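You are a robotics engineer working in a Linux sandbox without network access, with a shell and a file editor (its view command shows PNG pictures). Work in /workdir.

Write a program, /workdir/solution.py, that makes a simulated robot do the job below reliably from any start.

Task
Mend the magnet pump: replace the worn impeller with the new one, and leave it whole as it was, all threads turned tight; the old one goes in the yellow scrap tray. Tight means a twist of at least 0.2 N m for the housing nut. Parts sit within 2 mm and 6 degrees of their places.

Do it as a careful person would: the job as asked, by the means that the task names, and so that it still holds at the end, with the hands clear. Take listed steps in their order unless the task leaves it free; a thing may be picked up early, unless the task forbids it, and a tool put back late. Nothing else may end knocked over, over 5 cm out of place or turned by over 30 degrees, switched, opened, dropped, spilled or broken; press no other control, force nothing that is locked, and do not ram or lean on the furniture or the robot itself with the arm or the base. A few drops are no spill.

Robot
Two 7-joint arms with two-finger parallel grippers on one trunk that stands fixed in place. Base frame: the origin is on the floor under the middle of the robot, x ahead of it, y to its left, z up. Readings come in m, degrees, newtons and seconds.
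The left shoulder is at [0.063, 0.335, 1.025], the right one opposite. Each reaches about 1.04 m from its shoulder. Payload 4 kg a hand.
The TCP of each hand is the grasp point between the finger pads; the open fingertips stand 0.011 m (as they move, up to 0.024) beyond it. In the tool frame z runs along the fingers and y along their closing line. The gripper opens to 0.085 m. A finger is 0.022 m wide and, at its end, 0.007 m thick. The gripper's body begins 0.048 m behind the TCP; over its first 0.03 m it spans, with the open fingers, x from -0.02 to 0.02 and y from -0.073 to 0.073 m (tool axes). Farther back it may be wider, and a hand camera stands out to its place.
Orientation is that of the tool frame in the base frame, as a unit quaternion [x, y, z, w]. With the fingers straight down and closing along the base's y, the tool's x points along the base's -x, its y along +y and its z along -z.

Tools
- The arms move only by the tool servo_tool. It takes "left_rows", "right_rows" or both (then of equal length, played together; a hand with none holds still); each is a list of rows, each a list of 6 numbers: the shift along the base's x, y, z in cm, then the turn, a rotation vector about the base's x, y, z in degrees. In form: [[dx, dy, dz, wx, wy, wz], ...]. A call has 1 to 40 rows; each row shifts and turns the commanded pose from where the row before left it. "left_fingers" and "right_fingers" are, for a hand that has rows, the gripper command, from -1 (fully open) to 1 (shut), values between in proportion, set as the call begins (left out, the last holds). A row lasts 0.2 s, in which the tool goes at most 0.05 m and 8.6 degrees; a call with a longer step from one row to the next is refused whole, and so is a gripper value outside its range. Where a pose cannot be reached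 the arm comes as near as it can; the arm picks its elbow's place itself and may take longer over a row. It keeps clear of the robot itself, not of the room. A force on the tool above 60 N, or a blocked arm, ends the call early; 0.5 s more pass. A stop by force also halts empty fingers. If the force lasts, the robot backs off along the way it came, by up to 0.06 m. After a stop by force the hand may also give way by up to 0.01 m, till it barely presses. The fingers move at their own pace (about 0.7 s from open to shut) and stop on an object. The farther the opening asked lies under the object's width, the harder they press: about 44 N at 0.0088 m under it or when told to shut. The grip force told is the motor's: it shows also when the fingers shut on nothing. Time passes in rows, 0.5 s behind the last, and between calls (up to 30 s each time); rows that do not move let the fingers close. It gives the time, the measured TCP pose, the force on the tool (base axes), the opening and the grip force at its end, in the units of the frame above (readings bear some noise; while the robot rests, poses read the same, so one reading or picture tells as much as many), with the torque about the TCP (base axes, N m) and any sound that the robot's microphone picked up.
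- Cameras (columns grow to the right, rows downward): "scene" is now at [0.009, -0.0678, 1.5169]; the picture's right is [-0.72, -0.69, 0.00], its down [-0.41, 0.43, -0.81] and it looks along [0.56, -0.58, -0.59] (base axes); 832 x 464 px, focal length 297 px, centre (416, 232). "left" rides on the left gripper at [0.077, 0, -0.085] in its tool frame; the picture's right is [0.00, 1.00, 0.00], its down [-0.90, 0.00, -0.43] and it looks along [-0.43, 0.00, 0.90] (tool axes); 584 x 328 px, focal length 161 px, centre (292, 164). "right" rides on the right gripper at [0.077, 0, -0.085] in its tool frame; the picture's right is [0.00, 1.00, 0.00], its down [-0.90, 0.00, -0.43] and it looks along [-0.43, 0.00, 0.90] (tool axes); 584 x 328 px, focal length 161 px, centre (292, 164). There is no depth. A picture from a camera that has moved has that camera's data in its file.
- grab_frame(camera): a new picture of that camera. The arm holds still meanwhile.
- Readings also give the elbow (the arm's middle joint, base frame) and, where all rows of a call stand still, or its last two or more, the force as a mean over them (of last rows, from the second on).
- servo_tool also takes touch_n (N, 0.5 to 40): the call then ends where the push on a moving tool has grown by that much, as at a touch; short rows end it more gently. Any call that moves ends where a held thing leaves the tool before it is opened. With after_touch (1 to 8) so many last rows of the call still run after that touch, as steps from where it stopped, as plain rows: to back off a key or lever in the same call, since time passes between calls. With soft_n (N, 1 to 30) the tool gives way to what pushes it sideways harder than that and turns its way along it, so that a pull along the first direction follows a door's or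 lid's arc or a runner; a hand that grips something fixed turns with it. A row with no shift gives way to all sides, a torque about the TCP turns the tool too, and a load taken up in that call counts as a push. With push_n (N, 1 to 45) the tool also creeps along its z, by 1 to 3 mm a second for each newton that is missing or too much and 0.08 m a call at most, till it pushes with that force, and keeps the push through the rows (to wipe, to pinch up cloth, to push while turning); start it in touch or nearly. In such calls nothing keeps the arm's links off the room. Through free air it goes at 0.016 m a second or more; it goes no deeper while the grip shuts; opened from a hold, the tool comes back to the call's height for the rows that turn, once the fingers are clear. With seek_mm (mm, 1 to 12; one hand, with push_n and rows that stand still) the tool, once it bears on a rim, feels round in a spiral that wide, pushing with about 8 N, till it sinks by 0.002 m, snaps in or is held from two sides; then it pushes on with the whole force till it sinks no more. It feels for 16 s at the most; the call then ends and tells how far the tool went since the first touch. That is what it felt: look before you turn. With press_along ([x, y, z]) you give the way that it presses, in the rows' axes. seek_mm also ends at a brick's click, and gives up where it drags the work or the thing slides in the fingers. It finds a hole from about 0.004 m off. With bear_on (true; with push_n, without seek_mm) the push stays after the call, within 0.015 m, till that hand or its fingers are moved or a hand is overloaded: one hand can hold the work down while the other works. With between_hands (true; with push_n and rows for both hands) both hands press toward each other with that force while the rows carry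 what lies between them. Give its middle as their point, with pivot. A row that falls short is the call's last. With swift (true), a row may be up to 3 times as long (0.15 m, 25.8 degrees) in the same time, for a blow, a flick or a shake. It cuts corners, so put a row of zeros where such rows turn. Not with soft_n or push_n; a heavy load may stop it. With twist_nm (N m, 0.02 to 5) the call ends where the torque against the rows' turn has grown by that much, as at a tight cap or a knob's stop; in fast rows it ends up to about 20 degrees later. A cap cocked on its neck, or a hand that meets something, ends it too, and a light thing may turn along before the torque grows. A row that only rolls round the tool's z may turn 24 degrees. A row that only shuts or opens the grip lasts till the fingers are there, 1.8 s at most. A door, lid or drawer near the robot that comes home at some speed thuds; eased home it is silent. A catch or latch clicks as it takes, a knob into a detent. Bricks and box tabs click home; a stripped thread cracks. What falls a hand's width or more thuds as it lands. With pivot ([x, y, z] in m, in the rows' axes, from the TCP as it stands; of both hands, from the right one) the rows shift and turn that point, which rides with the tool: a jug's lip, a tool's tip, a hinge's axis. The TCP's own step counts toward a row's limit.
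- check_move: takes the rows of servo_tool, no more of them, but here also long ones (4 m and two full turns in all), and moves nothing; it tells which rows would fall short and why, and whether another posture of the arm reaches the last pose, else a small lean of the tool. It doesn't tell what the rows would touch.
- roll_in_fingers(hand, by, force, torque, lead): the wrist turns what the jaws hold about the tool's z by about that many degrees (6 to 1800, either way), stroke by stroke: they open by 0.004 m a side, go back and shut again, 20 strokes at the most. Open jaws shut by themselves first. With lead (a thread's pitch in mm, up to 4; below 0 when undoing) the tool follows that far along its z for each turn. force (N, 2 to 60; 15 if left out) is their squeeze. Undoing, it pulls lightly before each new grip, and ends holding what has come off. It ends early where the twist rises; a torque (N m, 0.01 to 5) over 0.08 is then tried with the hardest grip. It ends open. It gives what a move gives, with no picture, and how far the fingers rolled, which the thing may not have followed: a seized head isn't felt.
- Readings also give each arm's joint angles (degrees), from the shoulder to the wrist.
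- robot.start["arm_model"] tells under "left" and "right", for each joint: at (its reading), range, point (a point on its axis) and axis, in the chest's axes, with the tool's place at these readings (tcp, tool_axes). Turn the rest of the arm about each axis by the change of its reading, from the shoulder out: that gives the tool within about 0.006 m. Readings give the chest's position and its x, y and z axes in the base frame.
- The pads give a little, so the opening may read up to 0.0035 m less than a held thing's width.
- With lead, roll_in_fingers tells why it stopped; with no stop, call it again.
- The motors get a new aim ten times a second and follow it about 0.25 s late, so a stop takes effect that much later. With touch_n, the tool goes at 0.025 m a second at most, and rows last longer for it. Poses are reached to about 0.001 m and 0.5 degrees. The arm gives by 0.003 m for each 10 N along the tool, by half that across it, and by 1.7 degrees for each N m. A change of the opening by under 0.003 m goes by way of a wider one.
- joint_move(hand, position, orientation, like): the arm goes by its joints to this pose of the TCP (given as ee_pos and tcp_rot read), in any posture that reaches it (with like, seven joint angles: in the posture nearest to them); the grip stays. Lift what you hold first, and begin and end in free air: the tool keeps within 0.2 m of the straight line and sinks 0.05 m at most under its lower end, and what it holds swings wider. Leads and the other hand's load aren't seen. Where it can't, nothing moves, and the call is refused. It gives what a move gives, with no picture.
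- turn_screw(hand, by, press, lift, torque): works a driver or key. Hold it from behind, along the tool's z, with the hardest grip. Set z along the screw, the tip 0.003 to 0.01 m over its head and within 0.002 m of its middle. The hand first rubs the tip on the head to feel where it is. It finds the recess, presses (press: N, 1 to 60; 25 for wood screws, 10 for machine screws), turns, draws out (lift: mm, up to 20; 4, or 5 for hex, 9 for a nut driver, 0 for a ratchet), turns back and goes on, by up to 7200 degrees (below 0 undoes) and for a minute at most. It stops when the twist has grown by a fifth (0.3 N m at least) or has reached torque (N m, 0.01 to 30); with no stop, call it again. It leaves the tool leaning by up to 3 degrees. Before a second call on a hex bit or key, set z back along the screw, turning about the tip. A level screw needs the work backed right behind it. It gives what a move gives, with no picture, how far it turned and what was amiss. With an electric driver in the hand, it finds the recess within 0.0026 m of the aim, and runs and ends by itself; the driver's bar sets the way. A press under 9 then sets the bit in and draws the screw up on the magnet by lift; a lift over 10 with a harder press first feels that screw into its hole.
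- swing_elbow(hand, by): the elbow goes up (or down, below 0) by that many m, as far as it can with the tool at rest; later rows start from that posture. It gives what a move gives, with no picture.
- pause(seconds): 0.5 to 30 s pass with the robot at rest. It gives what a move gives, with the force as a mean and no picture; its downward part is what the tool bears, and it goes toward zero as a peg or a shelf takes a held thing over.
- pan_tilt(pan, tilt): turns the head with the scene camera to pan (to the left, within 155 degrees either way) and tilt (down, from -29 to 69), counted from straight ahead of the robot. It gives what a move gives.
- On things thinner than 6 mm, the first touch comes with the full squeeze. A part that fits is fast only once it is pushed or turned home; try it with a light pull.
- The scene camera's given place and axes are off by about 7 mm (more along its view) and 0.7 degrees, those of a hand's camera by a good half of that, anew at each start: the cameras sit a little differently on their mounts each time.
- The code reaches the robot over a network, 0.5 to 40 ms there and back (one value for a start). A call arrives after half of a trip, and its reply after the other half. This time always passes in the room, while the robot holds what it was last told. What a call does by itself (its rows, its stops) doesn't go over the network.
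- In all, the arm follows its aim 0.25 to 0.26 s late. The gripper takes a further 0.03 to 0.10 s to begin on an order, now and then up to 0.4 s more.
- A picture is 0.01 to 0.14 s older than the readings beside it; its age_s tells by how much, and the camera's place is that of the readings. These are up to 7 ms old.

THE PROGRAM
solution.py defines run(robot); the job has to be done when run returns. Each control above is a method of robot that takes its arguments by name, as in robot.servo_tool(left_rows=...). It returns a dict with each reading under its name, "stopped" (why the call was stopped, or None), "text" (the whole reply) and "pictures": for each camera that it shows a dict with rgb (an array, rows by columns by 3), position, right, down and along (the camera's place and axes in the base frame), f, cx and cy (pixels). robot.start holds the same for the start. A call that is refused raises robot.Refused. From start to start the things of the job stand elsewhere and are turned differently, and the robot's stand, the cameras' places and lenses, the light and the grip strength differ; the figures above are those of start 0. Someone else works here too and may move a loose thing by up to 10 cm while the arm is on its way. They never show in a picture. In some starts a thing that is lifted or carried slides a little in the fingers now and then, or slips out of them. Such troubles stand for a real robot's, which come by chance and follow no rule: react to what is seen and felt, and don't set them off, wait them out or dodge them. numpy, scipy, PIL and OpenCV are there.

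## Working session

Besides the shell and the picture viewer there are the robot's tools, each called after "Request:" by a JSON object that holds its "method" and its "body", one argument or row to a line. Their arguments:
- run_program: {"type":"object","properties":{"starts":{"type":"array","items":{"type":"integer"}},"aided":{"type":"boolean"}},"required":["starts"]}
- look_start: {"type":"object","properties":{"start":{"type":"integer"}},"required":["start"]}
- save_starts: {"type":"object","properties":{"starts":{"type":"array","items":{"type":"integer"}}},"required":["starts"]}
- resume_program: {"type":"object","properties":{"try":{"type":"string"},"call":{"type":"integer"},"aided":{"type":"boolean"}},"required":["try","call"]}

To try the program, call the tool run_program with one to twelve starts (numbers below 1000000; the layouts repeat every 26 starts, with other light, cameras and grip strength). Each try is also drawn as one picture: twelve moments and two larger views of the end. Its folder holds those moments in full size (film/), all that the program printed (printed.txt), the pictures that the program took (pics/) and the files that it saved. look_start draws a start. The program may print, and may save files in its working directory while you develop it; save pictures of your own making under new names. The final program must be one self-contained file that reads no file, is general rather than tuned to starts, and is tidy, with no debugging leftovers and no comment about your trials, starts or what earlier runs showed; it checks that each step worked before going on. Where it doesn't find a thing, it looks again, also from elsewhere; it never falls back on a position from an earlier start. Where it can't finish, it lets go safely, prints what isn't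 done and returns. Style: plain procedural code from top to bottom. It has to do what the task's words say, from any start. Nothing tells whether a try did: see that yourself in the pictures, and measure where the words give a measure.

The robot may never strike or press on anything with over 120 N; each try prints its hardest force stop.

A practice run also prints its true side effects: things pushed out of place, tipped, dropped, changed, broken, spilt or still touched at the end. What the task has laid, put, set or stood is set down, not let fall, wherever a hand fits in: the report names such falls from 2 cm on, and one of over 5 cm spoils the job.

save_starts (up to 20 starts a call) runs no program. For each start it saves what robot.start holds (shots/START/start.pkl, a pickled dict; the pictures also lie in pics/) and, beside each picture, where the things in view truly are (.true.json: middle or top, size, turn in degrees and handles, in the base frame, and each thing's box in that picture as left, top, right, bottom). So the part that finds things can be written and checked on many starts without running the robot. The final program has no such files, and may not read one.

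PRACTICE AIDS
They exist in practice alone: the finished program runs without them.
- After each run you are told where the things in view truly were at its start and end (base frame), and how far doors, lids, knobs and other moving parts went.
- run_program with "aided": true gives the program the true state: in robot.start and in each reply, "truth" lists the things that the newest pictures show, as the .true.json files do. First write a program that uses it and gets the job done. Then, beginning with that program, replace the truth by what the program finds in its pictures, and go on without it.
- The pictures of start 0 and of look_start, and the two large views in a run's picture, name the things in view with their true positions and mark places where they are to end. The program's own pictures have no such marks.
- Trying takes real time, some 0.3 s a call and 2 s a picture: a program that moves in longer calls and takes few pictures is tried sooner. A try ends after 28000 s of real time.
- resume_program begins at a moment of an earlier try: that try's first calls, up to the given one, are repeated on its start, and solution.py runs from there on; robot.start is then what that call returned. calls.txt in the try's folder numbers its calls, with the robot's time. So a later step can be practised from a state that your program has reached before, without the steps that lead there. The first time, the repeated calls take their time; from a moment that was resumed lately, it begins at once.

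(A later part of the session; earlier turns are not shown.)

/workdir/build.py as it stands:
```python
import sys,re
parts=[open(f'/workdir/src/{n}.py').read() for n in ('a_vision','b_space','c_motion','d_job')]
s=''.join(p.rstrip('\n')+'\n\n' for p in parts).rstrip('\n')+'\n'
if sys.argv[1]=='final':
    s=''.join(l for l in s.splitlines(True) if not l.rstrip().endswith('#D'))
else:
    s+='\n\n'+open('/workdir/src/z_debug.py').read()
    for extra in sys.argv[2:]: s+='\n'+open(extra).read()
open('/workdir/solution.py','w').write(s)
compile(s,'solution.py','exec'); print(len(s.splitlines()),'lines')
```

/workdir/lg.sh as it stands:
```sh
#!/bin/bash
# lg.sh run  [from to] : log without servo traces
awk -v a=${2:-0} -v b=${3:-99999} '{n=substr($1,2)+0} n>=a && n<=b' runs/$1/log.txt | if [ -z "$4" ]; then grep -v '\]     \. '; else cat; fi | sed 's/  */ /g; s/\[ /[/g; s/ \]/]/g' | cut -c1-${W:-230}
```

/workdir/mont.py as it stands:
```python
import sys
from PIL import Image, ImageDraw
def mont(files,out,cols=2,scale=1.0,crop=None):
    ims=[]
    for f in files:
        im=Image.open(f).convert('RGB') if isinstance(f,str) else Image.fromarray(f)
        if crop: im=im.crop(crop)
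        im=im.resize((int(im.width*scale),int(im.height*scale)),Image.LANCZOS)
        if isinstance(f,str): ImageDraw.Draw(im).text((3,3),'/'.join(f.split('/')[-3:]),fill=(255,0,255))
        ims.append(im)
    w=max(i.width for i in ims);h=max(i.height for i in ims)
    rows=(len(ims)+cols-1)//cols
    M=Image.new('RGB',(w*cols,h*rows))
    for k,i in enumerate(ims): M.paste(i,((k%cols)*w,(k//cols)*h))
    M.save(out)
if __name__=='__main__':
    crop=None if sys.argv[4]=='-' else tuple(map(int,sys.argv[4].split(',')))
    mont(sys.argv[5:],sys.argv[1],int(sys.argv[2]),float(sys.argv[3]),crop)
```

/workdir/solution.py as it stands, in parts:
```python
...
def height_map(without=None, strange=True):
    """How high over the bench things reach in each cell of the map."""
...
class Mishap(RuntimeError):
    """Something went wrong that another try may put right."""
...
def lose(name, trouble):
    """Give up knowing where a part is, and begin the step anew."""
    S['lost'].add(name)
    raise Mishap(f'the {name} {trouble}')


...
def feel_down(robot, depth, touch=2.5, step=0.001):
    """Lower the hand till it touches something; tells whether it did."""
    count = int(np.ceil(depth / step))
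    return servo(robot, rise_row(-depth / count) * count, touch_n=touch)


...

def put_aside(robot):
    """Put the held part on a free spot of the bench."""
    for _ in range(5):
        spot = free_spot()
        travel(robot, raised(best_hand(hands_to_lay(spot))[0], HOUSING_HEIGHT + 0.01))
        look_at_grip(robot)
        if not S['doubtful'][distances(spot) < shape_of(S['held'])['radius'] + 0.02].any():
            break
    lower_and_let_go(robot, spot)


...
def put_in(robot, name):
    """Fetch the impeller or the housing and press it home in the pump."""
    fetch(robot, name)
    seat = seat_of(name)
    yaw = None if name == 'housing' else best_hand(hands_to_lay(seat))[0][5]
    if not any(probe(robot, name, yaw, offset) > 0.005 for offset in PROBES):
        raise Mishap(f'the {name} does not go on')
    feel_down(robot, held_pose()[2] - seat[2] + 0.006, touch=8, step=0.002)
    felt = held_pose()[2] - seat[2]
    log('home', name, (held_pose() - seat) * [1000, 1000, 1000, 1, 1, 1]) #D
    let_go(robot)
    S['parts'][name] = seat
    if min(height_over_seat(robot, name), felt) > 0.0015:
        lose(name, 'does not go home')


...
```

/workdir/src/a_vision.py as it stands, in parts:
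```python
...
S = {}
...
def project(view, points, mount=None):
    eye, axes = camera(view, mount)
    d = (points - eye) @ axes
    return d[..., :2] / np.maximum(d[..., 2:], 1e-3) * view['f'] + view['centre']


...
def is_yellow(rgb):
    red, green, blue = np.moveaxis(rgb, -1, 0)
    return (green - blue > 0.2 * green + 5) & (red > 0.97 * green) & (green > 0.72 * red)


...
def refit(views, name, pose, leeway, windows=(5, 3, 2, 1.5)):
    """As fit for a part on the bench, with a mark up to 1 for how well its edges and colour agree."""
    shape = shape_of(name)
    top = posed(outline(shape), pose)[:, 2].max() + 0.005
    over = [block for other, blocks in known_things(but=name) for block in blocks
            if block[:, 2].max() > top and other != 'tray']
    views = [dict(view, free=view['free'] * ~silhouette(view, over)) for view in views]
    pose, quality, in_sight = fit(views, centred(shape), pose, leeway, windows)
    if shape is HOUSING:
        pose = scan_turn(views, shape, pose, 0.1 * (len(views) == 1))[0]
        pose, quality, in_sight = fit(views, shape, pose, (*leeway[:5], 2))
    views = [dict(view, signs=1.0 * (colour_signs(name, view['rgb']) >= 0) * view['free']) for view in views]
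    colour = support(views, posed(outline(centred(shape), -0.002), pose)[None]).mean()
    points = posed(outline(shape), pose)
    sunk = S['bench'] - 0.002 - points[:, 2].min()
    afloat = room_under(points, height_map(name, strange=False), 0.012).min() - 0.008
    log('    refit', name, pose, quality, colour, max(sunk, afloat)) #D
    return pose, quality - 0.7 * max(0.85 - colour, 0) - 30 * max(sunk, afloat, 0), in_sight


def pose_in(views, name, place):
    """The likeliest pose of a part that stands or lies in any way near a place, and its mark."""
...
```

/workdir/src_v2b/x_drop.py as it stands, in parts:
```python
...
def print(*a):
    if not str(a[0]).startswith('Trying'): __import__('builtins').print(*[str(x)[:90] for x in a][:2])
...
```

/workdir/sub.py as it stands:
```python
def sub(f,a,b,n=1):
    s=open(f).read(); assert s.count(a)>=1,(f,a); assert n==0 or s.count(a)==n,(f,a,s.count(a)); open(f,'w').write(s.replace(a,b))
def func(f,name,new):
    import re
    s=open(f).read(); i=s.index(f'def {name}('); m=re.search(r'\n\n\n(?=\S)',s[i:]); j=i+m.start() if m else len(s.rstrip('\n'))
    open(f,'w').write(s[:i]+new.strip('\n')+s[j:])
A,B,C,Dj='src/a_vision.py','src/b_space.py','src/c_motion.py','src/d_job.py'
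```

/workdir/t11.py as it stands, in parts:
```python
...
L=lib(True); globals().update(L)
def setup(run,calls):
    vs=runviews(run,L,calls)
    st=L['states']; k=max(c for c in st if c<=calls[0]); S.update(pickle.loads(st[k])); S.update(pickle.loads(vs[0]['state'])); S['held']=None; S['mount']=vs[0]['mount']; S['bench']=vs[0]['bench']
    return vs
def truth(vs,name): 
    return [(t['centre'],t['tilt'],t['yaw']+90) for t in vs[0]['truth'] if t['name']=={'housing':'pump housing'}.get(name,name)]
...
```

```bash
cd /workdir && cat > t17.py <<'EOF'
from t11 import *
vs=setup('017_start12',(315,317,319)); print(truth(vs,'housing'))
p,mk=pose_in(vs,'housing',vs[1]['here'][:3])
vs=setup('020_start5',(506,508,510)); print(truth(vs,'housing'))
L['log']=lambda *a:None
print(pose_in(vs,'housing',vs[1]['here'][:3]))
for run,call,name in (('020_start3',158,'new impeller'),('020_start3',260,'new impeller'),('020_start14',507,'new impeller'),('020_start8',161,'first nut')):
    vs=setup(run,(call,)); print(run,refit(vs,name,S['parts'][name],(0.003, 0.003, 0.0003, 3, 3, 3))[1])
EOF
python3 t17.py | cut -c1-200; python3 t14.py
```

```text
[([0.673, -0.182, 0.789], 53, -4.0)]
  blobs housing [(0.7, -0.178, 0.032, 0.6, 0.89), (0.684, -0.214, 0.1, 0.45, 0.74)]
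    refit housing [ 0.7102 -0.2603  0.7799  0.7052 -0.0665  0.6303] 0.506 0.578 -0.029
    refit housing [  0.6889  -0.2032   0.7747 -51.9118 -18.3741   5.0033] 0.653 0.976 -0.002
    refit housing [  0.6955  -0.2121   0.7539 -35.9213 -16.5995   2.8308] 0.354 0.919 0.008
    refit housing [  0.6871  -0.2139   0.7859 -74.6575 -16.7099 129.0763] 0.392 0.908 -0.004
    refit housing [  0.6847  -0.191    0.7867 123.458   36.8158  24.8155] 0.615 0.830 -0.012
    refit housing [  0.6753  -0.2146   0.7829 -72.3638   0.2121   0.2109] 0.389 0.902 -0.002
    refit housing [  0.6906  -0.2158   0.7555 -35.6218  12.9516 131.482 ] 0.337 0.880 0.005
    refit housing [   0.7017   -0.21      0.7846  -76.0886  -73.666  -122.0021] 0.297 0.867 -0.001
    refit housing [   0.6842   -0.2279    0.7842 -102.6359   35.5929   37.4567] 0.297 0.876 -0.001
    refit housing [  0.6866  -0.2097   0.7816 -60.4989 -14.8675 145.5418] 0.473 0.922 -0.004
    refit housing [   0.6877   -0.2165    0.7934  -79.6992  -18.4709 -105.1988] 0.377 0.893 -0.003
    refit housing [  0.6929  -0.2246   0.7821 -17.4833 -14.3964  21.3193] 0.344 0.842 -0.019
    refit housing [   0.7061   -0.2275    0.7804  -10.6128    4.3472 -174.0471] 0.340 0.807 -0.026
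    refit housing [   0.697    -0.2368    0.7866  -29.0951  -39.502  -102.1639] 0.337 0.870 -0.017
    refit housing [  0.6945  -0.2222   0.7804 -38.5103  -1.3906 -90.3741] 0.359 0.860 -0.015
    refit housing [  0.7018  -0.2187   0.7872 -53.4575  13.1402   2.9141] 0.359 0.869 -0.014
    refit housing [  0.7133  -0.2001   0.8128  92.0081 -81.8477 108.8047] 0.397 0.811 -0.035
    refit housing [   0.6885   -0.2023    0.7751  -50.6039  -18.5104 -103.3629] 0.725 0.969 -0.003
    refit housing [  0.6849  -0.1905   0.7851 131.1498  34.601   25.5846] 0.651 0.823 -0.013
    refit housing [   0.6887   -0.2058    0.7776  -57.5589  -18.1358 -100.1356] 0.535 0.967 0.002
    refit housing [  0.6869  -0.2132   0.7851 -72.8076 -15.8107 103.3575] 0.429 0.906 -0.003
  pose housing [   0.6885   -0.2023    0.7751  -50.6039  -18.5104 -103.3629] 0.725 714
[([0.582, -0.295, 0.753], 180, 109.0)]
(array([  0.5844,  -0.3021,   0.7748,   0.0345,   0.5944, -70.8317]), np.float64(0.6386010362694301))
020_start3 0.7764705882352941
020_start3 0.6452967664930556
020_start14 0.7551670943582315
020_start8 0.47058823529411764
019_start0 new impeller [  0.9138  -0.1407   0.7691 180.       0.     145.4239]
   score -0.0574 [   0.9085   -0.1422    0.7711    7.7646  -28.9778 -165.    ] swing 3 tilt 30 axis [ 0.5  -0.   -0.87] lay lean 0 part tilt 150 17 0.2s
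   score -0.0677 [  0.9078  -0.1373   0.7673 -25.     -43.3013 150.    ] swing -43 tilt 50 axis [ 0.77  0.   -0.64] lay lean 0 part tilt 130 17 0.9s
019_start2 new impeller [  0.7383  -0.049    0.7446  23.9738 -72.2188  -5.8987]
   score -0.0468 [  0.7171  -0.056    0.7661   0.       0.     288.3641] swing 86 tilt 0 axis [-0.   -0.97  0.24] lay lean 0 part tilt 76 17 2.5s
   score -0.0470 [  0.7171  -0.056    0.7661   0.       0.     108.3641] swing -94 tilt 0 axis [-0.    0.97  0.24] lay lean 0 part tilt 76 17 2.6s
019_start7 first nut [ 0.6746 -0.1697  0.731  -8.7591 72.5518  6.0158]
   score -0.0547 [  0.6892  -0.168    0.7555   0.       0.     276.884 ] swing 82 tilt 0 axis [0.   0.96 0.29] lay lean 0 part tilt 73 17 2.5s
   score -0.0557 [   0.6969   -0.1632    0.7554  -14.4218    1.9356 -177.8921] swing -13 tilt 15 axis [-0.94 -0.    0.34] lay lean 0 part tilt 70 17 2.6s
019_start9 first nut [  0.7542  -0.1453   0.8014 -77.8997 -31.8374   1.2957]
   score -0.0668 [  0.7435  -0.1349   0.8215  12.1002 -15.9243 217.2297] swing 21 tilt 20 axis [-0.28 -0.96  0.01] lay lean 0 part tilt 90 17 1.5s
   score -0.0832 [ 0.7463 -0.1326  0.8223  7.9047 -6.125  52.2297] swing -144 tilt 10 axis [0.51 0.86 0.01] lay lean 0 part tilt 89 17 1.5s
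019_start5 first nut [  0.7302  -0.0436   0.7541 180.       0.     120.2183]
   score -0.0532 [   0.7294   -0.0451    0.7686    4.3301   -2.5    -120.    ] swing 37 tilt 5 axis [ 0.09  0.   -1.  ] lay lean 62 part tilt 123 17 0.3s
   score -0.0554 [  0.724   -0.0374   0.7647 -21.2132 -21.2132 -45.    ] swing 111 tilt 30 axis [-0.5  -0.   -0.87] lay lean 62 part tilt 88 17 0.6s
019_start11 second nut [  0.6545  -0.1612   0.7541 180.       0.      21.9117]
   score -0.0527 [  0.6545  -0.1595   0.7686  -5.      -0.     -90.    ] swing 74 tilt 5 axis [-0.09  0.   -1.  ] lay lean 62 part tilt 113 17 1.3s
   score -0.0573 [ 0.6545 -0.1612  0.769   0.      0.     90.    ] swing -106 tilt 0 axis [-0.  0. -1.] lay lean 62 part tilt 118 17 2.8s
019_start13 third nut [  0.6726  -0.3298   0.7543 180.       0.     162.8051]
   score -0.1678 [   0.6773   -0.3298    0.7676   -0.       15.     -180.    ] swing -0 tilt 15 axis [-0.26  0.   -0.97] lay lean 62 part tilt 103 17 3.5s
   score -0.1698 [   0.6779   -0.3244    0.7659  -17.6777   17.6777 -135.    ] swing 44 tilt 25 axis [-0.42  0.   -0.91] lay lean 62 part tilt 93 17 3.6s
019_start14 third nut [  0.6784  -0.27     0.7536 180.       0.     -29.5226]
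   score -0.0709 [  0.6784  -0.27     0.7685  -0.       0.     135.    ] swing -51 tilt 0 axis [-0.  0. -1.] lay lean 62 part tilt 118 17 6.2s
   score -0.0735 [ 0.6784 -0.27    0.7685  0.      0.     90.    ] swing -96 tilt 0 axis [-0. -0. -1.] lay lean 62 part tilt 118 17 6.6s
019_start15 worn impeller [  0.7416  -0.1732   0.8027 -75.1709  -6.829   -5.4126]
   score -0.0128 [  0.7363  -0.1345   0.82   -14.8119 -14.5272 -90.5716] swing 73 tilt 21 axis [-0.87 -0.    0.5 ] lay lean 60 part tilt 0 17 0.3s
   score -0.0373 [  0.7361  -0.1309   0.8202 -35.0207 -13.4728 -93.2483] swing 70 tilt 38 axis [-0.64  0.    0.77] lay lean 40 part tilt 0 17 0.4s
019_start4 housing [  0.7566  -0.2122   0.7699  34.8163  31.6921 -27.7965]
   score 0.0067 [  0.778   -0.2385   0.8083  13.8388  -5.241  146.5736] swing -41 tilt 15 axis [-0.67 -0.    0.74] lay lean 42 part tilt 0 17 0.1s
   score 0.0027 [   0.7771   -0.2419    0.8062   42.3568  -13.4486 -178.8925] swing -6 tilt 44 axis [-0.67  0.    0.74] lay lean 42 part tilt 0 17 0.3s
019_start4 first nut [  0.7187  -0.0429   0.7307  49.046  -52.2256  20.2959]
   score -0.0535 [   0.7034   -0.0572    0.7536   -2.2966    2.4455 -136.7983] swing 20 tilt 3 axis [ 0.97 -0.    0.26] lay lean 0 part tilt 75 17 2.2s
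   score -0.0541 [  0.7073  -0.0539   0.7556   0.       0.     283.2017] swing 80 tilt 0 axis [ 0.47 -0.82  0.31] lay lean 0 part tilt 72 17 2.3s
019_start4 first nut [ 0.7603 -0.1596  0.7973  0.      0.      0.0347]
   score 0.0018 [   0.759    -0.1599    0.8395    0.9455   -3.8866 -166.3271] swing 0 tilt 4 axis [-0.07 -0.    1.  ] lay lean 4 part tilt 0 17 2.2s
   score -0.0010 [  0.7592  -0.1589   0.8395  -2.0797  -3.4169 148.6729] swing -45 tilt 4 axis [-0.07  0.    1.  ] lay lean 4 part tilt 0 17 2.4s
019_start0 housing [ 0.6883 -0.4064  0.746   7.6567 18.1156 -9.3593]
   score 0.0119 [  0.7036  -0.4132   0.7963   6.1938   9.2255 170.2792] swing -2 tilt 11 axis [-0.16 -0.    0.99] lay lean 9 part tilt 0 17 0.1s
   score 0.0033 [   0.7038   -0.4141    0.7961   12.9273   10.6618 -145.6835] swing 42 tilt 17 axis [-0.16 -0.    0.99] lay lean 9 part tilt 0 17 0.2s
019_start16 housing [ 0.7217 -0.2904  0.773  28.6391  4.4763 16.0679]
   score 0.0181 [   0.7257   -0.3158    0.8194   28.6391    4.4763 -163.9321] swing 15 tilt 29 axis [ 0. -0.  1.] lay lean 0 part tilt 0 17 0.1s
   score 0.0112 [  0.7257  -0.3158   0.8194  28.6391   4.4763 151.0679] swing -30 tilt 29 axis [0. 0. 1.] lay lean 0 part tilt 0 17 0.1s
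```

```bash
cd /workdir && python3 - <<'EOF'
from sub import *
sub(A,"height_map(name, strange=False), 0.012).min() - 0.008","height_map(name, strange=False), 0.004).min() - 0.008")
sub(Dj,'''        raise Mishap(f'the {name} does not go on')
    feel_down(robot, held''','''        put_aside(robot)
        lose(name, 'does not go on')
    feel_down(robot, held''')
EOF
python3 t13.py | cut -c1-120; python3 t17.py | tail -5; python3 build.py dev && python3 -c "import solution" && python3 -m pyflakes solution.py 2>&1 | head
```

```text
017_start10 273 housing 0 (array([ 0.1,  0.3, -0.7]), 0) 0.78 4.1
017_start12 285 housing 53 (array([ 0.1, -0.4,  1.2]), 53) 0.76 6.3
017_start12 291 housing 53 (array([ 0.3, -0.3,  0.8]), 53) 0.77 6.4
017_start12 315 housing 53 (array([10.5,  6.2, -2.8]), 54) 0.73 6.6
017_start10 359 housing 23 (array([ 0.5,  0.7, -0.6]), 23) 0.77 6.9
017_start10 383 housing 23 (array([ 0.5,  0.6, -0.2]), 23) 0.78 7.1
017_start10 365 housing 23 (array([ 0.4,  0.6, -0.4]), 23) 0.75 6.7
017_start12 949 third nut 73 (array([0.3, 0. , 0.4]), 72) 0.74 1.6
017_start12 799 housing 0 (array([-0.3, -0.1,  0.6]), 0) 0.91 6.4
017_start1 466 second nut 0 (array([0.5, 0.4, 0.4]), 1) 0.86 1.6
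017_start18 29 new impeller 0 (array([ 0.2, -0.1, -0.2]), 1) 0.83 3.0
020_start17 314 new impeller 75 (array([0. , 0. , 0.5]), 77) 0.7 3.0
020_start17 141 first nut 90 (array([-1.1, -0.7,  1.6]), 95) 0.65 2.5
020_start2 358 first nut 90 (array([0.7, 0.9, 0.1]), 88) 0.59 1.6
020_start8 200 first nut 74 (array([ 0.7, -0.1, -1.1]), 76) 0.76 1.6
(array([  0.5844,  -0.3021,   0.7748,   0.0345,   0.5944, -70.8317]), np.float64(0.6386010362694301))
020_start3 0.7764705882352941
020_start3 0.6452967664930556
020_start14 0.7551670943582315
020_start8 0.47058823529411764
1548 lines
python3.13: No module named pyflakes
```

Request:
{"method": "run_program", "body": {
  "starts": [22,24,25,27,29,31,33,35,37,39,41,43],
  "aided": true
}}

```text
start 22: the program ran to its end; ended at 1271 s after 642 calls; force stops 0; side effects: none; picture: runs/021_start22/film.png
truly, at the start (base frame, m): new impeller middle [0.561, -0.303, 0.747], turned 54.0 degrees; pump housing middle [0.702, -0.16, 0.813], turned -90.0 degrees; housing nut middle [0.76, -0.16, 0.805], turned -90.0 degrees; housing nut middle [0.693, -0.113, 0.805], turned -90.0 degrees; housing nut middle [0.693, -0.207, 0.805], turned -90.0 degrees; yellow scrap tray top [0.696, -0.354, 0.729], turned 165.0 degrees; crown ring middle [0.575, 0.2, 0.734], turned -90.0 degrees; scrap tray middle [0.696, -0.354, 0.74], turned 165.0 degrees; line feeder middle [0.59, 0.307, 0.759], turned -90.0 degrees; tailing jaw middle [0.67, 0.205, 0.739], turned -90.0 degrees; drive shaft middle [0.59, 0.38, 0.799], turned -90.0 degrees
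truly, at the end (base frame, m): new impeller middle [0.709, -0.16, 0.779], turned 95.0 degrees; pump housing middle [0.702, -0.159, 0.813], turned -90.0 degrees; housing nut middle [0.76, -0.16, 0.805], turned 44.0 degrees; housing nut middle [0.693, -0.113, 0.805], turned 18.0 degrees; housing nut middle [0.693, -0.207, 0.805], turned 26.0 degrees; worn impeller middle [0.694, -0.354, 0.751], turned 109.0 degrees; yellow scrap tray top [0.696, -0.354, 0.729], turned 165.0 degrees; scrap tray middle [0.696, -0.354, 0.74], turned 165.0 degrees; drive shaft middle [0.59, 0.38, 0.799], turned -90.0 degrees; line feeder middle [0.59, 0.307, 0.759], turned -90.0 degrees; leaflet middle [0.945, -0.142, 0.858], turned -107.0 degrees; winch parts block middle [0.59, 0.39, 0.748], turned -90.0 degrees
Trying again: the first nut slipped out of the fingers.
The pump is mended.
t 1267.9 calls 640

start 24: the program ran to its end; ended at 1249 s after 638 calls; force stops 0; side effects: none; picture: runs/021_start24/film.png
truly, at the start (base frame, m): new impeller middle [0.569, -0.146, 0.747], turned -167.0 degrees; pump housing middle [0.702, -0.16, 0.813], turned -90.0 degrees; housing nut middle [0.76, -0.16, 0.805], turned -90.0 degrees; housing nut middle [0.693, -0.113, 0.805], turned -90.0 degrees; housing nut middle [0.693, -0.207, 0.805], turned -90.0 degrees; yellow scrap tray top [0.75, -0.35, 0.729], turned -90.0 degrees; crown ring middle [0.575, 0.2, 0.734], turned -90.0 degrees; tailing jaw middle [0.67, 0.205, 0.739], turned -90.0 degrees; line feeder middle [0.59, 0.307, 0.759], turned -90.0 degrees; scrap tray middle [0.75, -0.35, 0.74], turned -90.0 degrees; drive shaft middle [0.59, 0.38, 0.799], turned -90.0 degrees
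truly, at the end (base frame, m): new impeller middle [0.711, -0.16, 0.779], turned -142.0 degrees; pump housing middle [0.702, -0.159, 0.813], turned -90.0 degrees; housing nut middle [0.76, -0.16, 0.805], turned 38.0 degrees; housing nut middle [0.693, -0.113, 0.805], turned 26.0 degrees; housing nut middle [0.693, -0.207, 0.805], turned 28.0 degrees; worn impeller middle [0.745, -0.349, 0.751], turned 178.0 degrees; yellow scrap tray top [0.75, -0.35, 0.729], turned -90.0 degrees; scrap tray middle [0.75, -0.35, 0.74], turned -90.0 degrees; drive shaft middle [0.59, 0.38, 0.799], turned -90.0 degrees; line feeder middle [0.59, 0.307, 0.759], turned -90.0 degrees; winch parts block middle [0.59, 0.39, 0.748], turned -90.0 degrees
The pump is mended.
t 1246.4 calls 636

start 25: the program ran to its end; ended at 1168 s after 576 calls; force stops 0; side effects: none; picture: runs/021_start25/film.png
truly, at the start (base frame, m): new impeller middle [0.589, -0.268, 0.747], turned -72.0 degrees; pump housing middle [0.702, -0.16, 0.813], turned -90.0 degrees; housing nut middle [0.76, -0.16, 0.805], turned -90.0 degrees; housing nut middle [0.693, -0.113, 0.805], turned -90.0 degrees; housing nut middle [0.693, -0.207, 0.805], turned -90.0 degrees; yellow scrap tray top [0.75, -0.35, 0.729], turned -90.0 degrees; crown ring middle [0.575, 0.2, 0.734], turned -90.0 degrees; line feeder middle [0.59, 0.307, 0.759], turned -90.0 degrees; tailing jaw middle [0.67, 0.205, 0.739], turned -90.0 degrees; drive shaft middle [0.59, 0.38, 0.799], turned -90.0 degrees; winch parts block middle [0.59, 0.39, 0.748], turned -90.0 degrees; scrap tray middle [0.75, -0.35, 0.74], turned -90.0 degrees
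truly, at the end (base frame, m): new impeller middle [0.71, -0.161, 0.779], turned -19.0 degrees; pump housing middle [0.701, -0.16, 0.813], turned -90.0 degrees; housing nut middle [0.76, -0.16, 0.805], turned 42.0 degrees; housing nut middle [0.693, -0.113, 0.805], turned 29.0 degrees; housing nut middle [0.693, -0.207, 0.805], turned 28.0 degrees; worn impeller middle [0.747, -0.349, 0.751], turned -91.0 degrees; yellow scrap tray top [0.75, -0.35, 0.729], turned -90.0 degrees; scrap tray middle [0.75, -0.35, 0.74], turned -90.0 degrees; drive shaft middle [0.59, 0.38, 0.799], turned -90.0 degrees; line feeder middle [0.59, 0.307, 0.759], turned -90.0 degrees; winch parts block middle [0.59, 0.39, 0.748], turned -90.0 degrees; leaflet middle [1.037, -0.165, 0.858], turned -96.0 degrees
The pump is mended.
t 1165.6 calls 574

start 27: the program ran to its end; ended at 1220 s after 633 calls; force stops 0; side effects: none; picture: runs/021_start27/film.png
truly, at the start (base frame, m): new impeller middle [0.63, -0.401, 0.747], turned -27.0 degrees; pump housing middle [0.702, -0.16, 0.813], turned -90.0 degrees; housing nut middle [0.76, -0.16, 0.805], turned -90.0 degrees; housing nut middle [0.693, -0.113, 0.805], turned -90.0 degrees; housing nut middle [0.693, -0.207, 0.805], turned -90.0 degrees; yellow scrap tray top [0.75, -0.35, 0.729], turned -90.0 degrees; crown ring middle [0.575, 0.2, 0.734], turned -90.0 degrees; line feeder middle [0.59, 0.307, 0.759], turned -90.0 degrees; scrap tray middle [0.75, -0.35, 0.74], turned -90.0 degrees; tailing jaw middle [0.67, 0.205, 0.739], turned -90.0 degrees
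truly, at the end (base frame, m): new impeller middle [0.71, -0.16, 0.779], turned 40.0 degrees; pump housing middle [0.703, -0.16, 0.813], turned -90.0 degrees; housing nut middle [0.76, -0.16, 0.805], turned 42.0 degrees; housing nut middle [0.693, -0.113, 0.805], turned 27.0 degrees; housing nut middle [0.693, -0.207, 0.805], turned 31.0 degrees; worn impeller middle [0.743, -0.349, 0.751], turned 178.0 degrees; yellow scrap tray top [0.75, -0.35, 0.729], turned -90.0 degrees; scrap tray middle [0.75, -0.35, 0.74], turned -90.0 degrees; drive shaft middle [0.59, 0.38, 0.799], turned -90.0 degrees; leaflet middle [0.997, -0.273, 0.858], turned -75.0 degrees; line feeder middle [0.59, 0.307, 0.759], turned -90.0 degrees; winch parts block middle [0.59, 0.39, 0.748], turned -90.0 degrees
The pump is mended.
t 1217.4 calls 631

start 29: the program ran to its end; ended at 1049 s after 604 calls; force stops 0; side effects: none; picture: runs/021_start29/film.png
truly, at the start (base frame, m): new impeller middle [0.714, -0.003, 0.747], turned 51.0 degrees; pump housing middle [0.702, -0.16, 0.813], turned -90.0 degrees; housing nut middle [0.76, -0.16, 0.805], turned -90.0 degrees; housing nut middle [0.693, -0.113, 0.805], turned -90.0 degrees; housing nut middle [0.693, -0.207, 0.805], turned -90.0 degrees; yellow scrap tray top [0.75, -0.35, 0.729], turned -90.0 degrees; crown ring middle [0.575, 0.2, 0.734], turned -90.0 degrees; line feeder middle [0.59, 0.307, 0.759], turned -90.0 degrees; drive shaft middle [0.59, 0.38, 0.799], turned -90.0 degrees; tailing jaw middle [0.67, 0.205, 0.739], turned -90.0 degrees
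truly, at the end (base frame, m): new impeller middle [0.714, -0.003, 0.747], turned 51.0 degrees; pump housing middle [0.603, -0.527, 0.753], turned -109.0 degrees; housing nut middle [0.621, -0.327, 0.739], turned -75.0 degrees; housing nut middle [0.643, 0.054, 0.739], turned -12.0 degrees; housing nut middle [0.613, -0.401, 0.739], turned -28.0 degrees; worn impeller middle [0.688, -0.646, 0.747], turned 119.0 degrees; yellow scrap tray top [0.75, -0.35, 0.729], turned -90.0 degrees; drive shaft middle [0.59, 0.38, 0.799], turned -90.0 degrees; scrap tray middle [0.75, -0.35, 0.74], turned -90.0 degrees; line feeder middle [0.59, 0.307, 0.759], turned -90.0 degrees; winch parts block middle [0.59, 0.39, 0.748], turned -90.0 degrees
Trying again: the second nut slipped out of the fingers.
Trying again: the tray is not where it was.
Trying again: the tray is not where it was.
Trying again: the worn impeller is not where it was.
Trying again: the tray is not where it was.
Trying again: the tray is not where it was.
Trying again: the tray is not where it was.
Trying again: the tray is not where it was.
Trying again: the tray is not where it was.
Trying again: the tray is not where it was.
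Trying again: the tray is not where it was.
Stopped: the tray is not where it was. Not done: scrap worn impeller, put_in new impeller, put_in housing, screw_on first nut, screw_on second nut, screw_on third nut, tighten first nut, tighten second nut, tighten third nut, check_scrap worn impeller
t 1046.7 calls 602

start 31: the program ran to its end; ended at 1179 s after 592 calls; force stops 0; side effects: none; picture: runs/021_start31/film.png
truly, at the start (base frame, m): new impeller middle [0.532, -0.323, 0.747], turned -113.0 degrees; pump housing middle [0.702, -0.16, 0.813], turned -90.0 degrees; housing nut middle [0.76, -0.16, 0.805], turned -90.0 degrees; housing nut middle [0.693, -0.113, 0.805], turned -90.0 degrees; housing nut middle [0.693, -0.207, 0.805], turned -90.0 degrees; yellow scrap tray top [0.75, -0.35, 0.729], turned -90.0 degrees; crown ring middle [0.575, 0.2, 0.734], turned -90.0 degrees; line feeder middle [0.59, 0.307, 0.759], turned -90.0 degrees
truly, at the end (base frame, m): new impeller middle [0.71, -0.161, 0.779], turned -54.0 degrees; pump housing middle [0.702, -0.16, 0.813], turned -90.0 degrees; housing nut middle [0.76, -0.16, 0.805], turned 42.0 degrees; housing nut middle [0.693, -0.113, 0.805], turned 26.0 degrees; housing nut middle [0.693, -0.207, 0.805], turned 29.0 degrees; worn impeller middle [0.747, -0.35, 0.751], turned 179.0 degrees; yellow scrap tray top [0.75, -0.35, 0.729], turned -90.0 degrees; scrap tray middle [0.75, -0.35, 0.74], turned -90.0 degrees; drive shaft middle [0.59, 0.38, 0.799], turned -90.0 degrees; line feeder middle [0.59, 0.307, 0.759], turned -90.0 degrees; winch parts block middle [0.59, 0.39, 0.748], turned -90.0 degrees
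The pump is mended.
t 1176.7 calls 590

start 33: the program ran to its end; ended at 1202 s after 620 calls; force stops 0; side effects: none; picture: runs/021_start33/film.png
truly, at the start (base frame, m): new impeller middle [0.57, -0.35, 0.747], turned -17.0 degrees; pump housing middle [0.702, -0.26, 0.813], turned -90.0 degrees; housing nut middle [0.76, -0.26, 0.805], turned -90.0 degrees; housing nut middle [0.693, -0.213, 0.805], turned -90.0 degrees; housing nut middle [0.693, -0.307, 0.805], turned -90.0 degrees; yellow scrap tray top [0.702, -0.468, 0.729], turned -21.0 degrees; crown ring middle [0.575, 0.1, 0.734], turned -90.0 degrees; tailing jaw middle [0.67, 0.105, 0.739], turned -90.0 degrees; line feeder middle [0.59, 0.207, 0.759], turned -90.0 degrees; scrap tray middle [0.702, -0.468, 0.74], turned -21.0 degrees; drive shaft middle [0.59, 0.28, 0.799], turned -90.0 degrees; winch drum middle [0.805, 0.095, 0.765], turned -90.0 degrees
truly, at the end (base frame, m): new impeller middle [0.71, -0.26, 0.779], turned 36.0 degrees; pump housing middle [0.703, -0.259, 0.813], turned -90.0 degrees; housing nut middle [0.76, -0.26, 0.805], turned 29.0 degrees; housing nut middle [0.693, -0.213, 0.805], turned 31.0 degrees; housing nut middle [0.693, -0.307, 0.805], turned 30.0 degrees; worn impeller middle [0.702, -0.471, 0.751], turned -78.0 degrees; yellow scrap tray top [0.702, -0.468, 0.729], turned -21.0 degrees; scrap tray middle [0.702, -0.468, 0.74], turned -21.0 degrees; drive shaft middle [0.59, 0.28, 0.799], turned -90.0 degrees; leaflet middle [0.995, -0.35, 0.858], turned -88.0 degrees; gear pin middle [0.59, 0.33, 0.742], turned -90.0 degrees; winch parts block middle [0.59, 0.29, 0.748], turned -90.0 degrees; line feeder middle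 [0.59, 0.207, 0.759], turned -90.0 degrees
The pump is mended.
t 1198.7 calls 618

start 35: the program ran to its end; ended at 1219 s after 624 calls; force stops 0; side effects: none; picture: runs/021_start35/film.png
truly, at the start (base frame, m): new impeller middle [0.767, -0.29, 0.747], turned 21.0 degrees; pump housing middle [0.702, -0.16, 0.813], turned -90.0 degrees; housing nut middle [0.76, -0.16, 0.805], turned -90.0 degrees; housing nut middle [0.693, -0.113, 0.805], turned -90.0 degrees; housing nut middle [0.693, -0.207, 0.805], turned -90.0 degrees; yellow scrap tray top [0.616, -0.307, 0.729], turned 124.0 degrees; scrap tray middle [0.616, -0.307, 0.74], turned 124.0 degrees; crown ring middle [0.575, 0.2, 0.734], turned -90.0 degrees; line feeder middle [0.59, 0.307, 0.759], turned -90.0 degrees
truly, at the end (base frame, m): pump housing middle [0.702, -0.16, 0.813], turned -90.0 degrees; housing nut middle [0.76, -0.16, 0.805], turned 40.0 degrees; housing nut middle [0.693, -0.113, 0.805], turned 28.0 degrees; housing nut middle [0.693, -0.207, 0.805], turned 29.0 degrees; worn impeller middle [0.611, -0.311, 0.751], turned -83.0 degrees; yellow scrap tray top [0.616, -0.307, 0.729], turned 124.0 degrees; scrap tray middle [0.616, -0.307, 0.74], turned 124.0 degrees; drive shaft middle [0.59, 0.38, 0.799], turned -90.0 degrees; line feeder middle [0.59, 0.307, 0.759], turned -90.0 degrees; winch parts block middle [0.59, 0.39, 0.748], turned -90.0 degrees
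The pump is mended.
t 1216.5 calls 622

start 37: the program ran to its end; ended at 1344 s after 710 calls; force stops 0; side effects: none; picture: runs/021_start37/film.png
truly, at the start (base frame, m): new impeller middle [0.778, -0.139, 0.747], turned 16.0 degrees; pump housing middle [0.702, -0.26, 0.813], turned -90.0 degrees; housing nut middle [0.76, -0.26, 0.805], turned -90.0 degrees; housing nut middle [0.693, -0.213, 0.805], turned -90.0 degrees; housing nut middle [0.693, -0.307, 0.805], turned -90.0 degrees; yellow scrap tray top [0.738, -0.437, 0.729], turned -86.0 degrees; crown ring middle [0.575, 0.1, 0.734], turned -90.0 degrees; line feeder middle [0.59, 0.207, 0.759], turned -90.0 degrees; scrap tray middle [0.738, -0.437, 0.74], turned -86.0 degrees; drive shaft middle [0.59, 0.28, 0.799], turned -90.0 degrees; tailing jaw middle [0.67, 0.105, 0.739], turned -90.0 degrees
truly, at the end (base frame, m): new impeller middle [0.709, -0.26, 0.779], turned 23.0 degrees; pump housing middle [0.701, -0.26, 0.813], turned -90.0 degrees; housing nut middle [0.76, -0.26, 0.805], turned 62.0 degrees; housing nut middle [0.693, -0.213, 0.805], turned 27.0 degrees; housing nut middle [0.693, -0.307, 0.805], turned 26.0 degrees; worn impeller middle [0.736, -0.438, 0.751], turned -109.0 degrees; yellow scrap tray top [0.738, -0.437, 0.729], turned -86.0 degrees; scrap tray middle [0.738, -0.437, 0.74], turned -86.0 degrees; drive shaft middle [0.59, 0.28, 0.799], turned -90.0 degrees; leaflet middle [1.004, -0.296, 0.858], turned -78.0 degrees; winch parts block middle [0.59, 0.29, 0.748], turned -90.0 degrees; line feeder middle [0.59, 0.207, 0.759], turned -90.0 degrees
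Trying again: the first nut slipped out of the fingers.
Trying again: the first nut slipped out of the fingers.
Trying again: the first nut slipped out of the fingers.
The pump is mended.
t 1341.0 calls 708

start 39: the program ran to its end; ended at 1203 s after 599 calls; force stops 0; side effects: none; picture: runs/021_start39/film.png
truly, at the start (base frame, m): new impeller middle [0.595, -0.137, 0.747], turned -108.0 degrees; pump housing middle [0.702, -0.16, 0.813], turned -90.0 degrees; housing nut middle [0.76, -0.16, 0.805], turned -90.0 degrees; housing nut middle [0.693, -0.113, 0.805], turned -90.0 degrees; housing nut middle [0.693, -0.207, 0.805], turned -90.0 degrees; yellow scrap tray top [0.75, -0.35, 0.729], turned -90.0 degrees; crown ring middle [0.575, 0.2, 0.734], turned -90.0 degrees; line feeder middle [0.59, 0.307, 0.759], turned -90.0 degrees
truly, at the end (base frame, m): new impeller middle [0.71, -0.16, 0.779], turned -68.0 degrees; pump housing middle [0.702, -0.16, 0.813], turned -90.0 degrees; housing nut middle [0.76, -0.16, 0.805], turned 43.0 degrees; housing nut middle [0.693, -0.113, 0.805], turned 26.0 degrees; housing nut middle [0.693, -0.207, 0.805], turned 27.0 degrees; worn impeller middle [0.751, -0.35, 0.751], turned -91.0 degrees; yellow scrap tray top [0.75, -0.35, 0.729], turned -90.0 degrees; scrap tray middle [0.75, -0.35, 0.74], turned -90.0 degrees; leaflet middle [0.939, -0.18, 0.858], turned -94.0 degrees; drive shaft middle [0.59, 0.38, 0.799], turned -90.0 degrees; line feeder middle [0.59, 0.307, 0.759], turned -90.0 degrees; gear pin middle [0.59, 0.43, 0.742], turned -90.0 degrees; winch parts block middle [0.59, 0.39, 0.748], turned -90.0 degrees
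Trying again: the housing is not where it was.
The pump is mended.
t 1200.0 calls 597

start 41: the program ran to its end; ended at 1171 s after 594 calls; force stops 0; side effects: none; picture: runs/021_start41/film.png
truly, at the start (base frame, m): new impeller middle [0.624, -0.331, 0.747], turned -170.0 degrees; pump housing middle [0.702, -0.16, 0.813], turned -90.0 degrees; housing nut middle [0.76, -0.16, 0.805], turned -90.0 degrees; housing nut middle [0.693, -0.113, 0.805], turned -90.0 degrees; housing nut middle [0.693, -0.207, 0.805], turned -90.0 degrees; yellow scrap tray top [0.761, -0.318, 0.729], turned -107.0 degrees; crown ring middle [0.575, 0.2, 0.734], turned -90.0 degrees; line feeder middle [0.59, 0.307, 0.759], turned -90.0 degrees; tailing jaw middle [0.67, 0.205, 0.739], turned -90.0 degrees; scrap tray middle [0.761, -0.318, 0.74], turned -107.0 degrees; drive shaft middle [0.59, 0.38, 0.799], turned -90.0 degrees
truly, at the end (base frame, m): new impeller middle [0.711, -0.16, 0.779], turned -110.0 degrees; pump housing middle [0.702, -0.16, 0.813], turned -90.0 degrees; housing nut middle [0.76, -0.16, 0.805], turned 41.0 degrees; housing nut middle [0.693, -0.113, 0.805], turned 25.0 degrees; housing nut middle [0.693, -0.207, 0.805], turned -2.0 degrees; worn impeller middle [0.761, -0.319, 0.751], turned -103.0 degrees; yellow scrap tray top [0.761, -0.318, 0.729], turned -107.0 degrees; scrap tray middle [0.761, -0.318, 0.74], turned -107.0 degrees; leaflet middle [0.987, -0.275, 0.858], turned -87.0 degrees; drive shaft middle [0.59, 0.38, 0.799], turned -90.0 degrees; line feeder middle [0.59, 0.307, 0.759], turned -90.0 degrees; winch parts block middle [0.59, 0.39, 0.748], turned -90.0 degrees
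The pump is mended.
t 1168.6 calls 592

start 43: the program ran to its end; ended at 1266 s after 649 calls; force stops 0; side effects: none; picture: runs/021_start43/film.png
truly, at the start (base frame, m): new impeller middle [0.622, -0.361, 0.747], turned 24.0 degrees; pump housing middle [0.702, -0.16, 0.813], turned -90.0 degrees; housing nut middle [0.76, -0.16, 0.805], turned -90.0 degrees; housing nut middle [0.693, -0.113, 0.805], turned -90.0 degrees; housing nut middle [0.693, -0.207, 0.805], turned -90.0 degrees; yellow scrap tray top [0.75, -0.35, 0.729], turned -90.0 degrees; crown ring middle [0.575, 0.2, 0.734], turned -90.0 degrees; line feeder middle [0.59, 0.307, 0.759], turned -90.0 degrees; tailing jaw middle [0.67, 0.205, 0.739], turned -90.0 degrees; drive shaft middle [0.59, 0.38, 0.799], turned -90.0 degrees; scrap tray middle [0.75, -0.35, 0.74], turned -90.0 degrees; winch parts block middle [0.59, 0.39, 0.748], turned -90.0 degrees
truly, at the end (base frame, m): new impeller middle [0.71, -0.161, 0.779], turned 84.0 degrees; pump housing middle [0.702, -0.16, 0.813], turned -90.0 degrees; housing nut middle [0.76, -0.16, 0.805], turned 41.0 degrees; housing nut middle [0.693, -0.113, 0.805], turned -9.0 degrees; housing nut middle [0.693, -0.207, 0.805], turned 39.0 degrees; worn impeller middle [0.746, -0.351, 0.751], turned -46.0 degrees; yellow scrap tray top [0.75, -0.35, 0.729], turned -90.0 degrees; scrap tray middle [0.75, -0.35, 0.74], turned -90.0 degrees; drive shaft middle [0.59, 0.38, 0.799], turned -90.0 degrees; leaflet middle [0.976, -0.154, 0.858], turned -92.0 degrees; line feeder middle [0.59, 0.307, 0.759], turned -90.0 degrees; winch parts block middle [0.59, 0.39, 0.748], turned -90.0 degrees
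Trying again: the second nut slipped out of the fingers.
Trying again: the third nut slipped out of the fingers.
The pump is mended.
t 1263.4 calls 647
```

```bash
cd /workdir; W=200 ./lg.sh 021_start29 | grep -E "tray|MARK|MISHAP|SEARCH|found" | sed -n 1,60p; for s in 22 24 25 27 31 33 35 37 39 41 43; do echo "== $s: $(W=200 ./lg.sh 021_start$s | grep -E "twist|snug" | sed -E 's/^\[[0-9]+ [0-9]+\] //; s/ nut//; s/twist //' | awk '{if($1=="snug") printf "snug%s ", $3; else printf "| %s %.2f f%s %.0f %.0fN ", substr($1,1,1), $2, $3, $4, $5}')"; done
```

```text
[3 12] MARK survey
[27 46] tray 0.500 None
[39 64] tray 0.505 [0.752 -0.334 0.729 0. 0. 6.]
[39 64] SEARCH new impeller [0.7102 -0.1602 0.785 0. 0. -0.0337]
[45 80] found new impeller [0.7148 -0.0035 0.725 0. 0. 8.9313] ERR [1. -0.5 -0.2] tilt 1/0 turn 8.9/141.0
[45 80] MARK take_off first nut
[131 273] MARK take_off second nut
[205 434] MISHAP the second nut slipped out of the fingers
[208 436] SEARCH second nut [0.6423 0.0517 0.7888 -0.3622 0.0111 -146.6454]
[220 459] found second nut [0.6485 0.0338 0.725 0. 0. -24.817] ERR [0.3 -0.2 0.5] tilt 1/0 turn -24.8/46.0
[220 459] MARK take_off second nut
[238 485] MARK take_off third nut
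[313 646] MARK take_off housing
[330 669] MARK scrap worn impeller
[332 672] tray 0.571 [0.74 -0.338 0.729 0. 0. 90.]
[348 698] tray 0.500 None
[355 711] MISHAP the tray is not where it was
[359 714] MARK scrap worn impeller
[361 718] tray 0.554 [0.74 -0.338 0.729 0. 0. 90.]
[378 737] tray 0.500 None
[385 750] MISHAP the tray is not where it was
[389 753] MARK scrap worn impeller
[391 756] tray 0.540 [0.74 -0.338 0.729 0. 0. 90.]
[393 761] MISHAP the worn impeller is not where it was
[397 764] SEARCH worn impeller [0.6921 -0.6386 0.725 0. 0. -115.9988]
[409 787] found worn impeller [0.6205 -0.6491 0.725 0. 0. -16.8845] ERR [-0.1 -0.4 -0.2] tilt 2/0 turn -16.9/251.0
[409 787] MARK scrap worn impeller
[411 793] tray 0.564 [0.74 -0.338 0.729 0. 0. 90.]
[428 812] tray 0.500 None
[435 826] MISHAP the tray is not where it was
[439 830] MARK scrap worn impeller
[441 833] tray 0.549 [0.74 -0.338 0.729 0. 0. 90.]
[455 849] tray 0.500 None
[462 862] MISHAP the tray is not where it was
[466 866] MARK scrap worn impeller
[468 869] tray 0.557 [0.74 -0.338 0.729 0. 0. 90.]
[480 883] tray 0.500 None
[487 897] MISHAP the tray is not where it was
[491 900] MARK scrap worn impeller
[493 903] tray 0.536 [0.74 -0.338 0.729 0. 0. 90.]
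[507 920] tray 0.500 None
[514 934] MISHAP the tray is not where it was
[518 937] MARK scrap worn impeller
[520 940] tray 0.543 [0.756 -0.35 0.729 0. 0. 0.]
[537 960] tray 0.500 None
[544 974] MISHAP the tray is not where it was
[548 977] MARK scrap worn impeller
[550 980] tray 0.549 [0.74 -0.338 0.729 0. 0. 90.]
[565 996] tray 0.500 None
[572 1009] MISHAP the tray is not where it was
[576 1013] MARK scrap worn impeller
[578 1016] tray 0.552 [0.74 -0.338 0.729 0. 0. 90.]
[595 1034] tray 0.500 None
[602 1047] MISHAP the tray is not where it was
[602 1047] FAIL RuntimeError(Mishap('the tray is not where it was'))
== 22: snug11 snug11 snug11 | f 0.37 f1 18 51N | f 0.37 f2 43 51N | s 0.37 f1 16 51N | s 0.37 f2 43 51N | t 0.37 f1 30 50N | t 0.37 f2 29 50N 
== 24: snug11 snug11 snug11 | f 0.37 f1 10 54N | f 0.37 f2 38 54N | s 0.37 f1 24 54N | s 0.37 f2 43 54N | t 0.37 f1 31 53N | t 0.37 f2 30 54N 
== 25: snug11 snug11 snug11 | f 0.37 f1 14 42N | f 0.37 f2 43 40N | s 0.37 f1 25 41N | s 0.37 f2 43 41N | t 0.37 f1 32 40N | t 0.37 f2 31 41N 
== 27: snug11 snug11 snug11 | f 0.37 f1 14 40N | f 0.37 f2 43 40N | s 0.37 f1 23 40N | s 0.37 f2 43 40N | t 0.37 f1 4 40N | t 0.37 f2 34 40N 
== 31: snug11 snug11 snug11 | f 0.37 f1 15 42N | f 0.37 f2 43 41N | s 0.37 f1 23 42N | s 0.37 f2 44 42N | t 0.37 f1 33 42N | t 0.37 f2 31 42N 
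== 33: snug11 snug11 snug11 | f 0.37 f1 31 40N | f 0.37 f2 37 40N | s 0.37 f1 32 39N | s 0.37 f2 34 40N | t 0.37 f1 14 40N | t 0.37 f2 43 40N 
== 35: snug11 snug11 snug11 | f 0.37 f1 11 43N | f 0.37 f2 41 43N | s 0.37 f1 25 42N | s 0.37 f2 23 43N | t 0.37 f1 33 43N | t 0.37 f2 32 43N 
== 37: snug11 snug11 snug11 | f 0.37 f1 31 39N | f 0.37 f2 40 39N | s 0.37 f1 31 39N | s 0.37 f2 30 39N | t 0.37 f1 9 39N | t 0.37 f2 39 39N 
== 39: snug11 snug11 snug11 | f 0.37 f1 15 48N | f 0.37 f2 44 48N | s 0.37 f1 23 47N | s 0.37 f2 44 48N | t 0.37 f1 31 47N | t 0.37 f2 30 48N 
== 41: snug11 snug11 snug11 | f 0.37 f1 13 42N | f 0.37 f2 42 42N | s 0.37 f1 23 42N | s 0.37 f2 43 42N | t 0.37 f1 32 42N | t 0.37 f2 31 42N 
== 43: snug11 snug11 snug11 | f 0.37 f1 12 54N | f 0.37 f2 41 54N | s 0.37 f1 19 54N | s 0.37 f2 44 54N | t 0.37 f1 15 53N | t 0.37 f2 43 54N 
```

```bash
cd /workdir && cat > t18.py <<'EOF'
from t11 import *
from mont import mont
from PIL import Image
vs=setup('021_start29',(332,348)); ims=[]
for v in vs:
    ims.append(Image.fromarray(v['u8'])); ims.append(Image.fromarray((is_yellow(v['rgb'])*255).astype(np.uint8)).convert('RGB'))
    p=project(v,np.array([[.75,-.35,.729],[.72,-.33,.729],[.78,-.37,.729]])).astype(int)
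    print([v['rgb'][b,a] for a,b in p], S['greenness'])
W=Image.new('RGB',(1168,656))
for k,i in enumerate(ims): W.paste(i,(584*(k%2),328*(k//2)))
W.save('/tmp/m.png')
EOF
python3 t18.py; for r in runs/0{17,19,20,21}_start*; do echo -n "$(basename $r): "; grep -E "\] tray " $r/log.txt | awk '{printf "%s ", $4}' | cut -c1-100; echo; done
```

```text
[array([223., 169.,  55.], dtype=float32), array([217., 164.,  55.], dtype=float32), array([205., 152.,  56.], dtype=float32)] 0.14350659
[array([162., 117.,  27.], dtype=float32), array([52., 31., 16.], dtype=float32), array([144., 103.,  25.], dtype=float32)] 0.14350659
017_start1: 0.721 0.778 0.814 0.785 

017_start10: 0.667 0.680 0.665 0.655 

017_start12: 0.815 0.819 0.909 0.780 0.879 

017_start18: 0.679 0.760 0.689 0.817 

017_start3: 0.757 0.786 0.747 0.782 

017_start8: 0.776 0.870 0.791 0.808 

019_start0: 0.619 0.769 0.758 0.683 

019_start11: 0.720 

019_start13: 0.642 

019_start14: 0.701 0.835 0.704 0.643 0.578 

019_start15: 0.763 0.884 0.886 0.739 

019_start16: 0.663 0.814 0.810 0.760 0.795 

019_start2: 0.809 0.934 0.926 0.787 

019_start4: 0.798 0.890 0.866 0.779 0.858 

019_start5: 0.755 

019_start6: 0.658 0.759 0.661 0.832 

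019_start7: 0.731 0.869 0.858 0.782 

019_start9: 0.707 

020_start0: 0.620 

020_start11: 0.724 0.721 0.701 

020_start13: 0.648 0.658 0.628 0.644 

020_start14: 0.693 0.656 

020_start15: 0.765 0.773 0.790 0.777 

020_start17: 0.774 0.769 0.692 0.683 0.737 0.693 0.662 

020_start2: 0.813 0.814 0.815 0.780 0.805 0.814 0.775 

020_start3: 0.748 0.699 

020_start5: 0.765 

020_start7: 0.726 

020_start8: 0.791 0.776 

020_start9: 0.702 0.706 0.716 0.671 

021_start22: 0.748 0.851 0.696 0.828 

021_start24: 0.648 0.782 0.719 0.756 

021_start25: 0.789 0.866 0.769 0.812 

021_start27: 0.654 0.754 0.708 0.682 

021_start29: 0.500 0.505 0.571 0.500 0.554 0.500 0.540 0.564 0.500 0.549 0.500 0.557 0.500 0.536 0.500 0.543 0.50

021_start31: 0.803 0.899 0.825 0.858 

021_start33: 0.581 0.734 0.643 0.656 

021_start35: 0.717 0.749 0.814 0.810 

021_start37: 0.759 0.838 0.750 0.822 

021_start39: 0.677 0.783 0.696 0.711 

021_start41: 0.807 0.932 0.787 0.893 

021_start43: 0.688 0.788 0.732 0.721 
```

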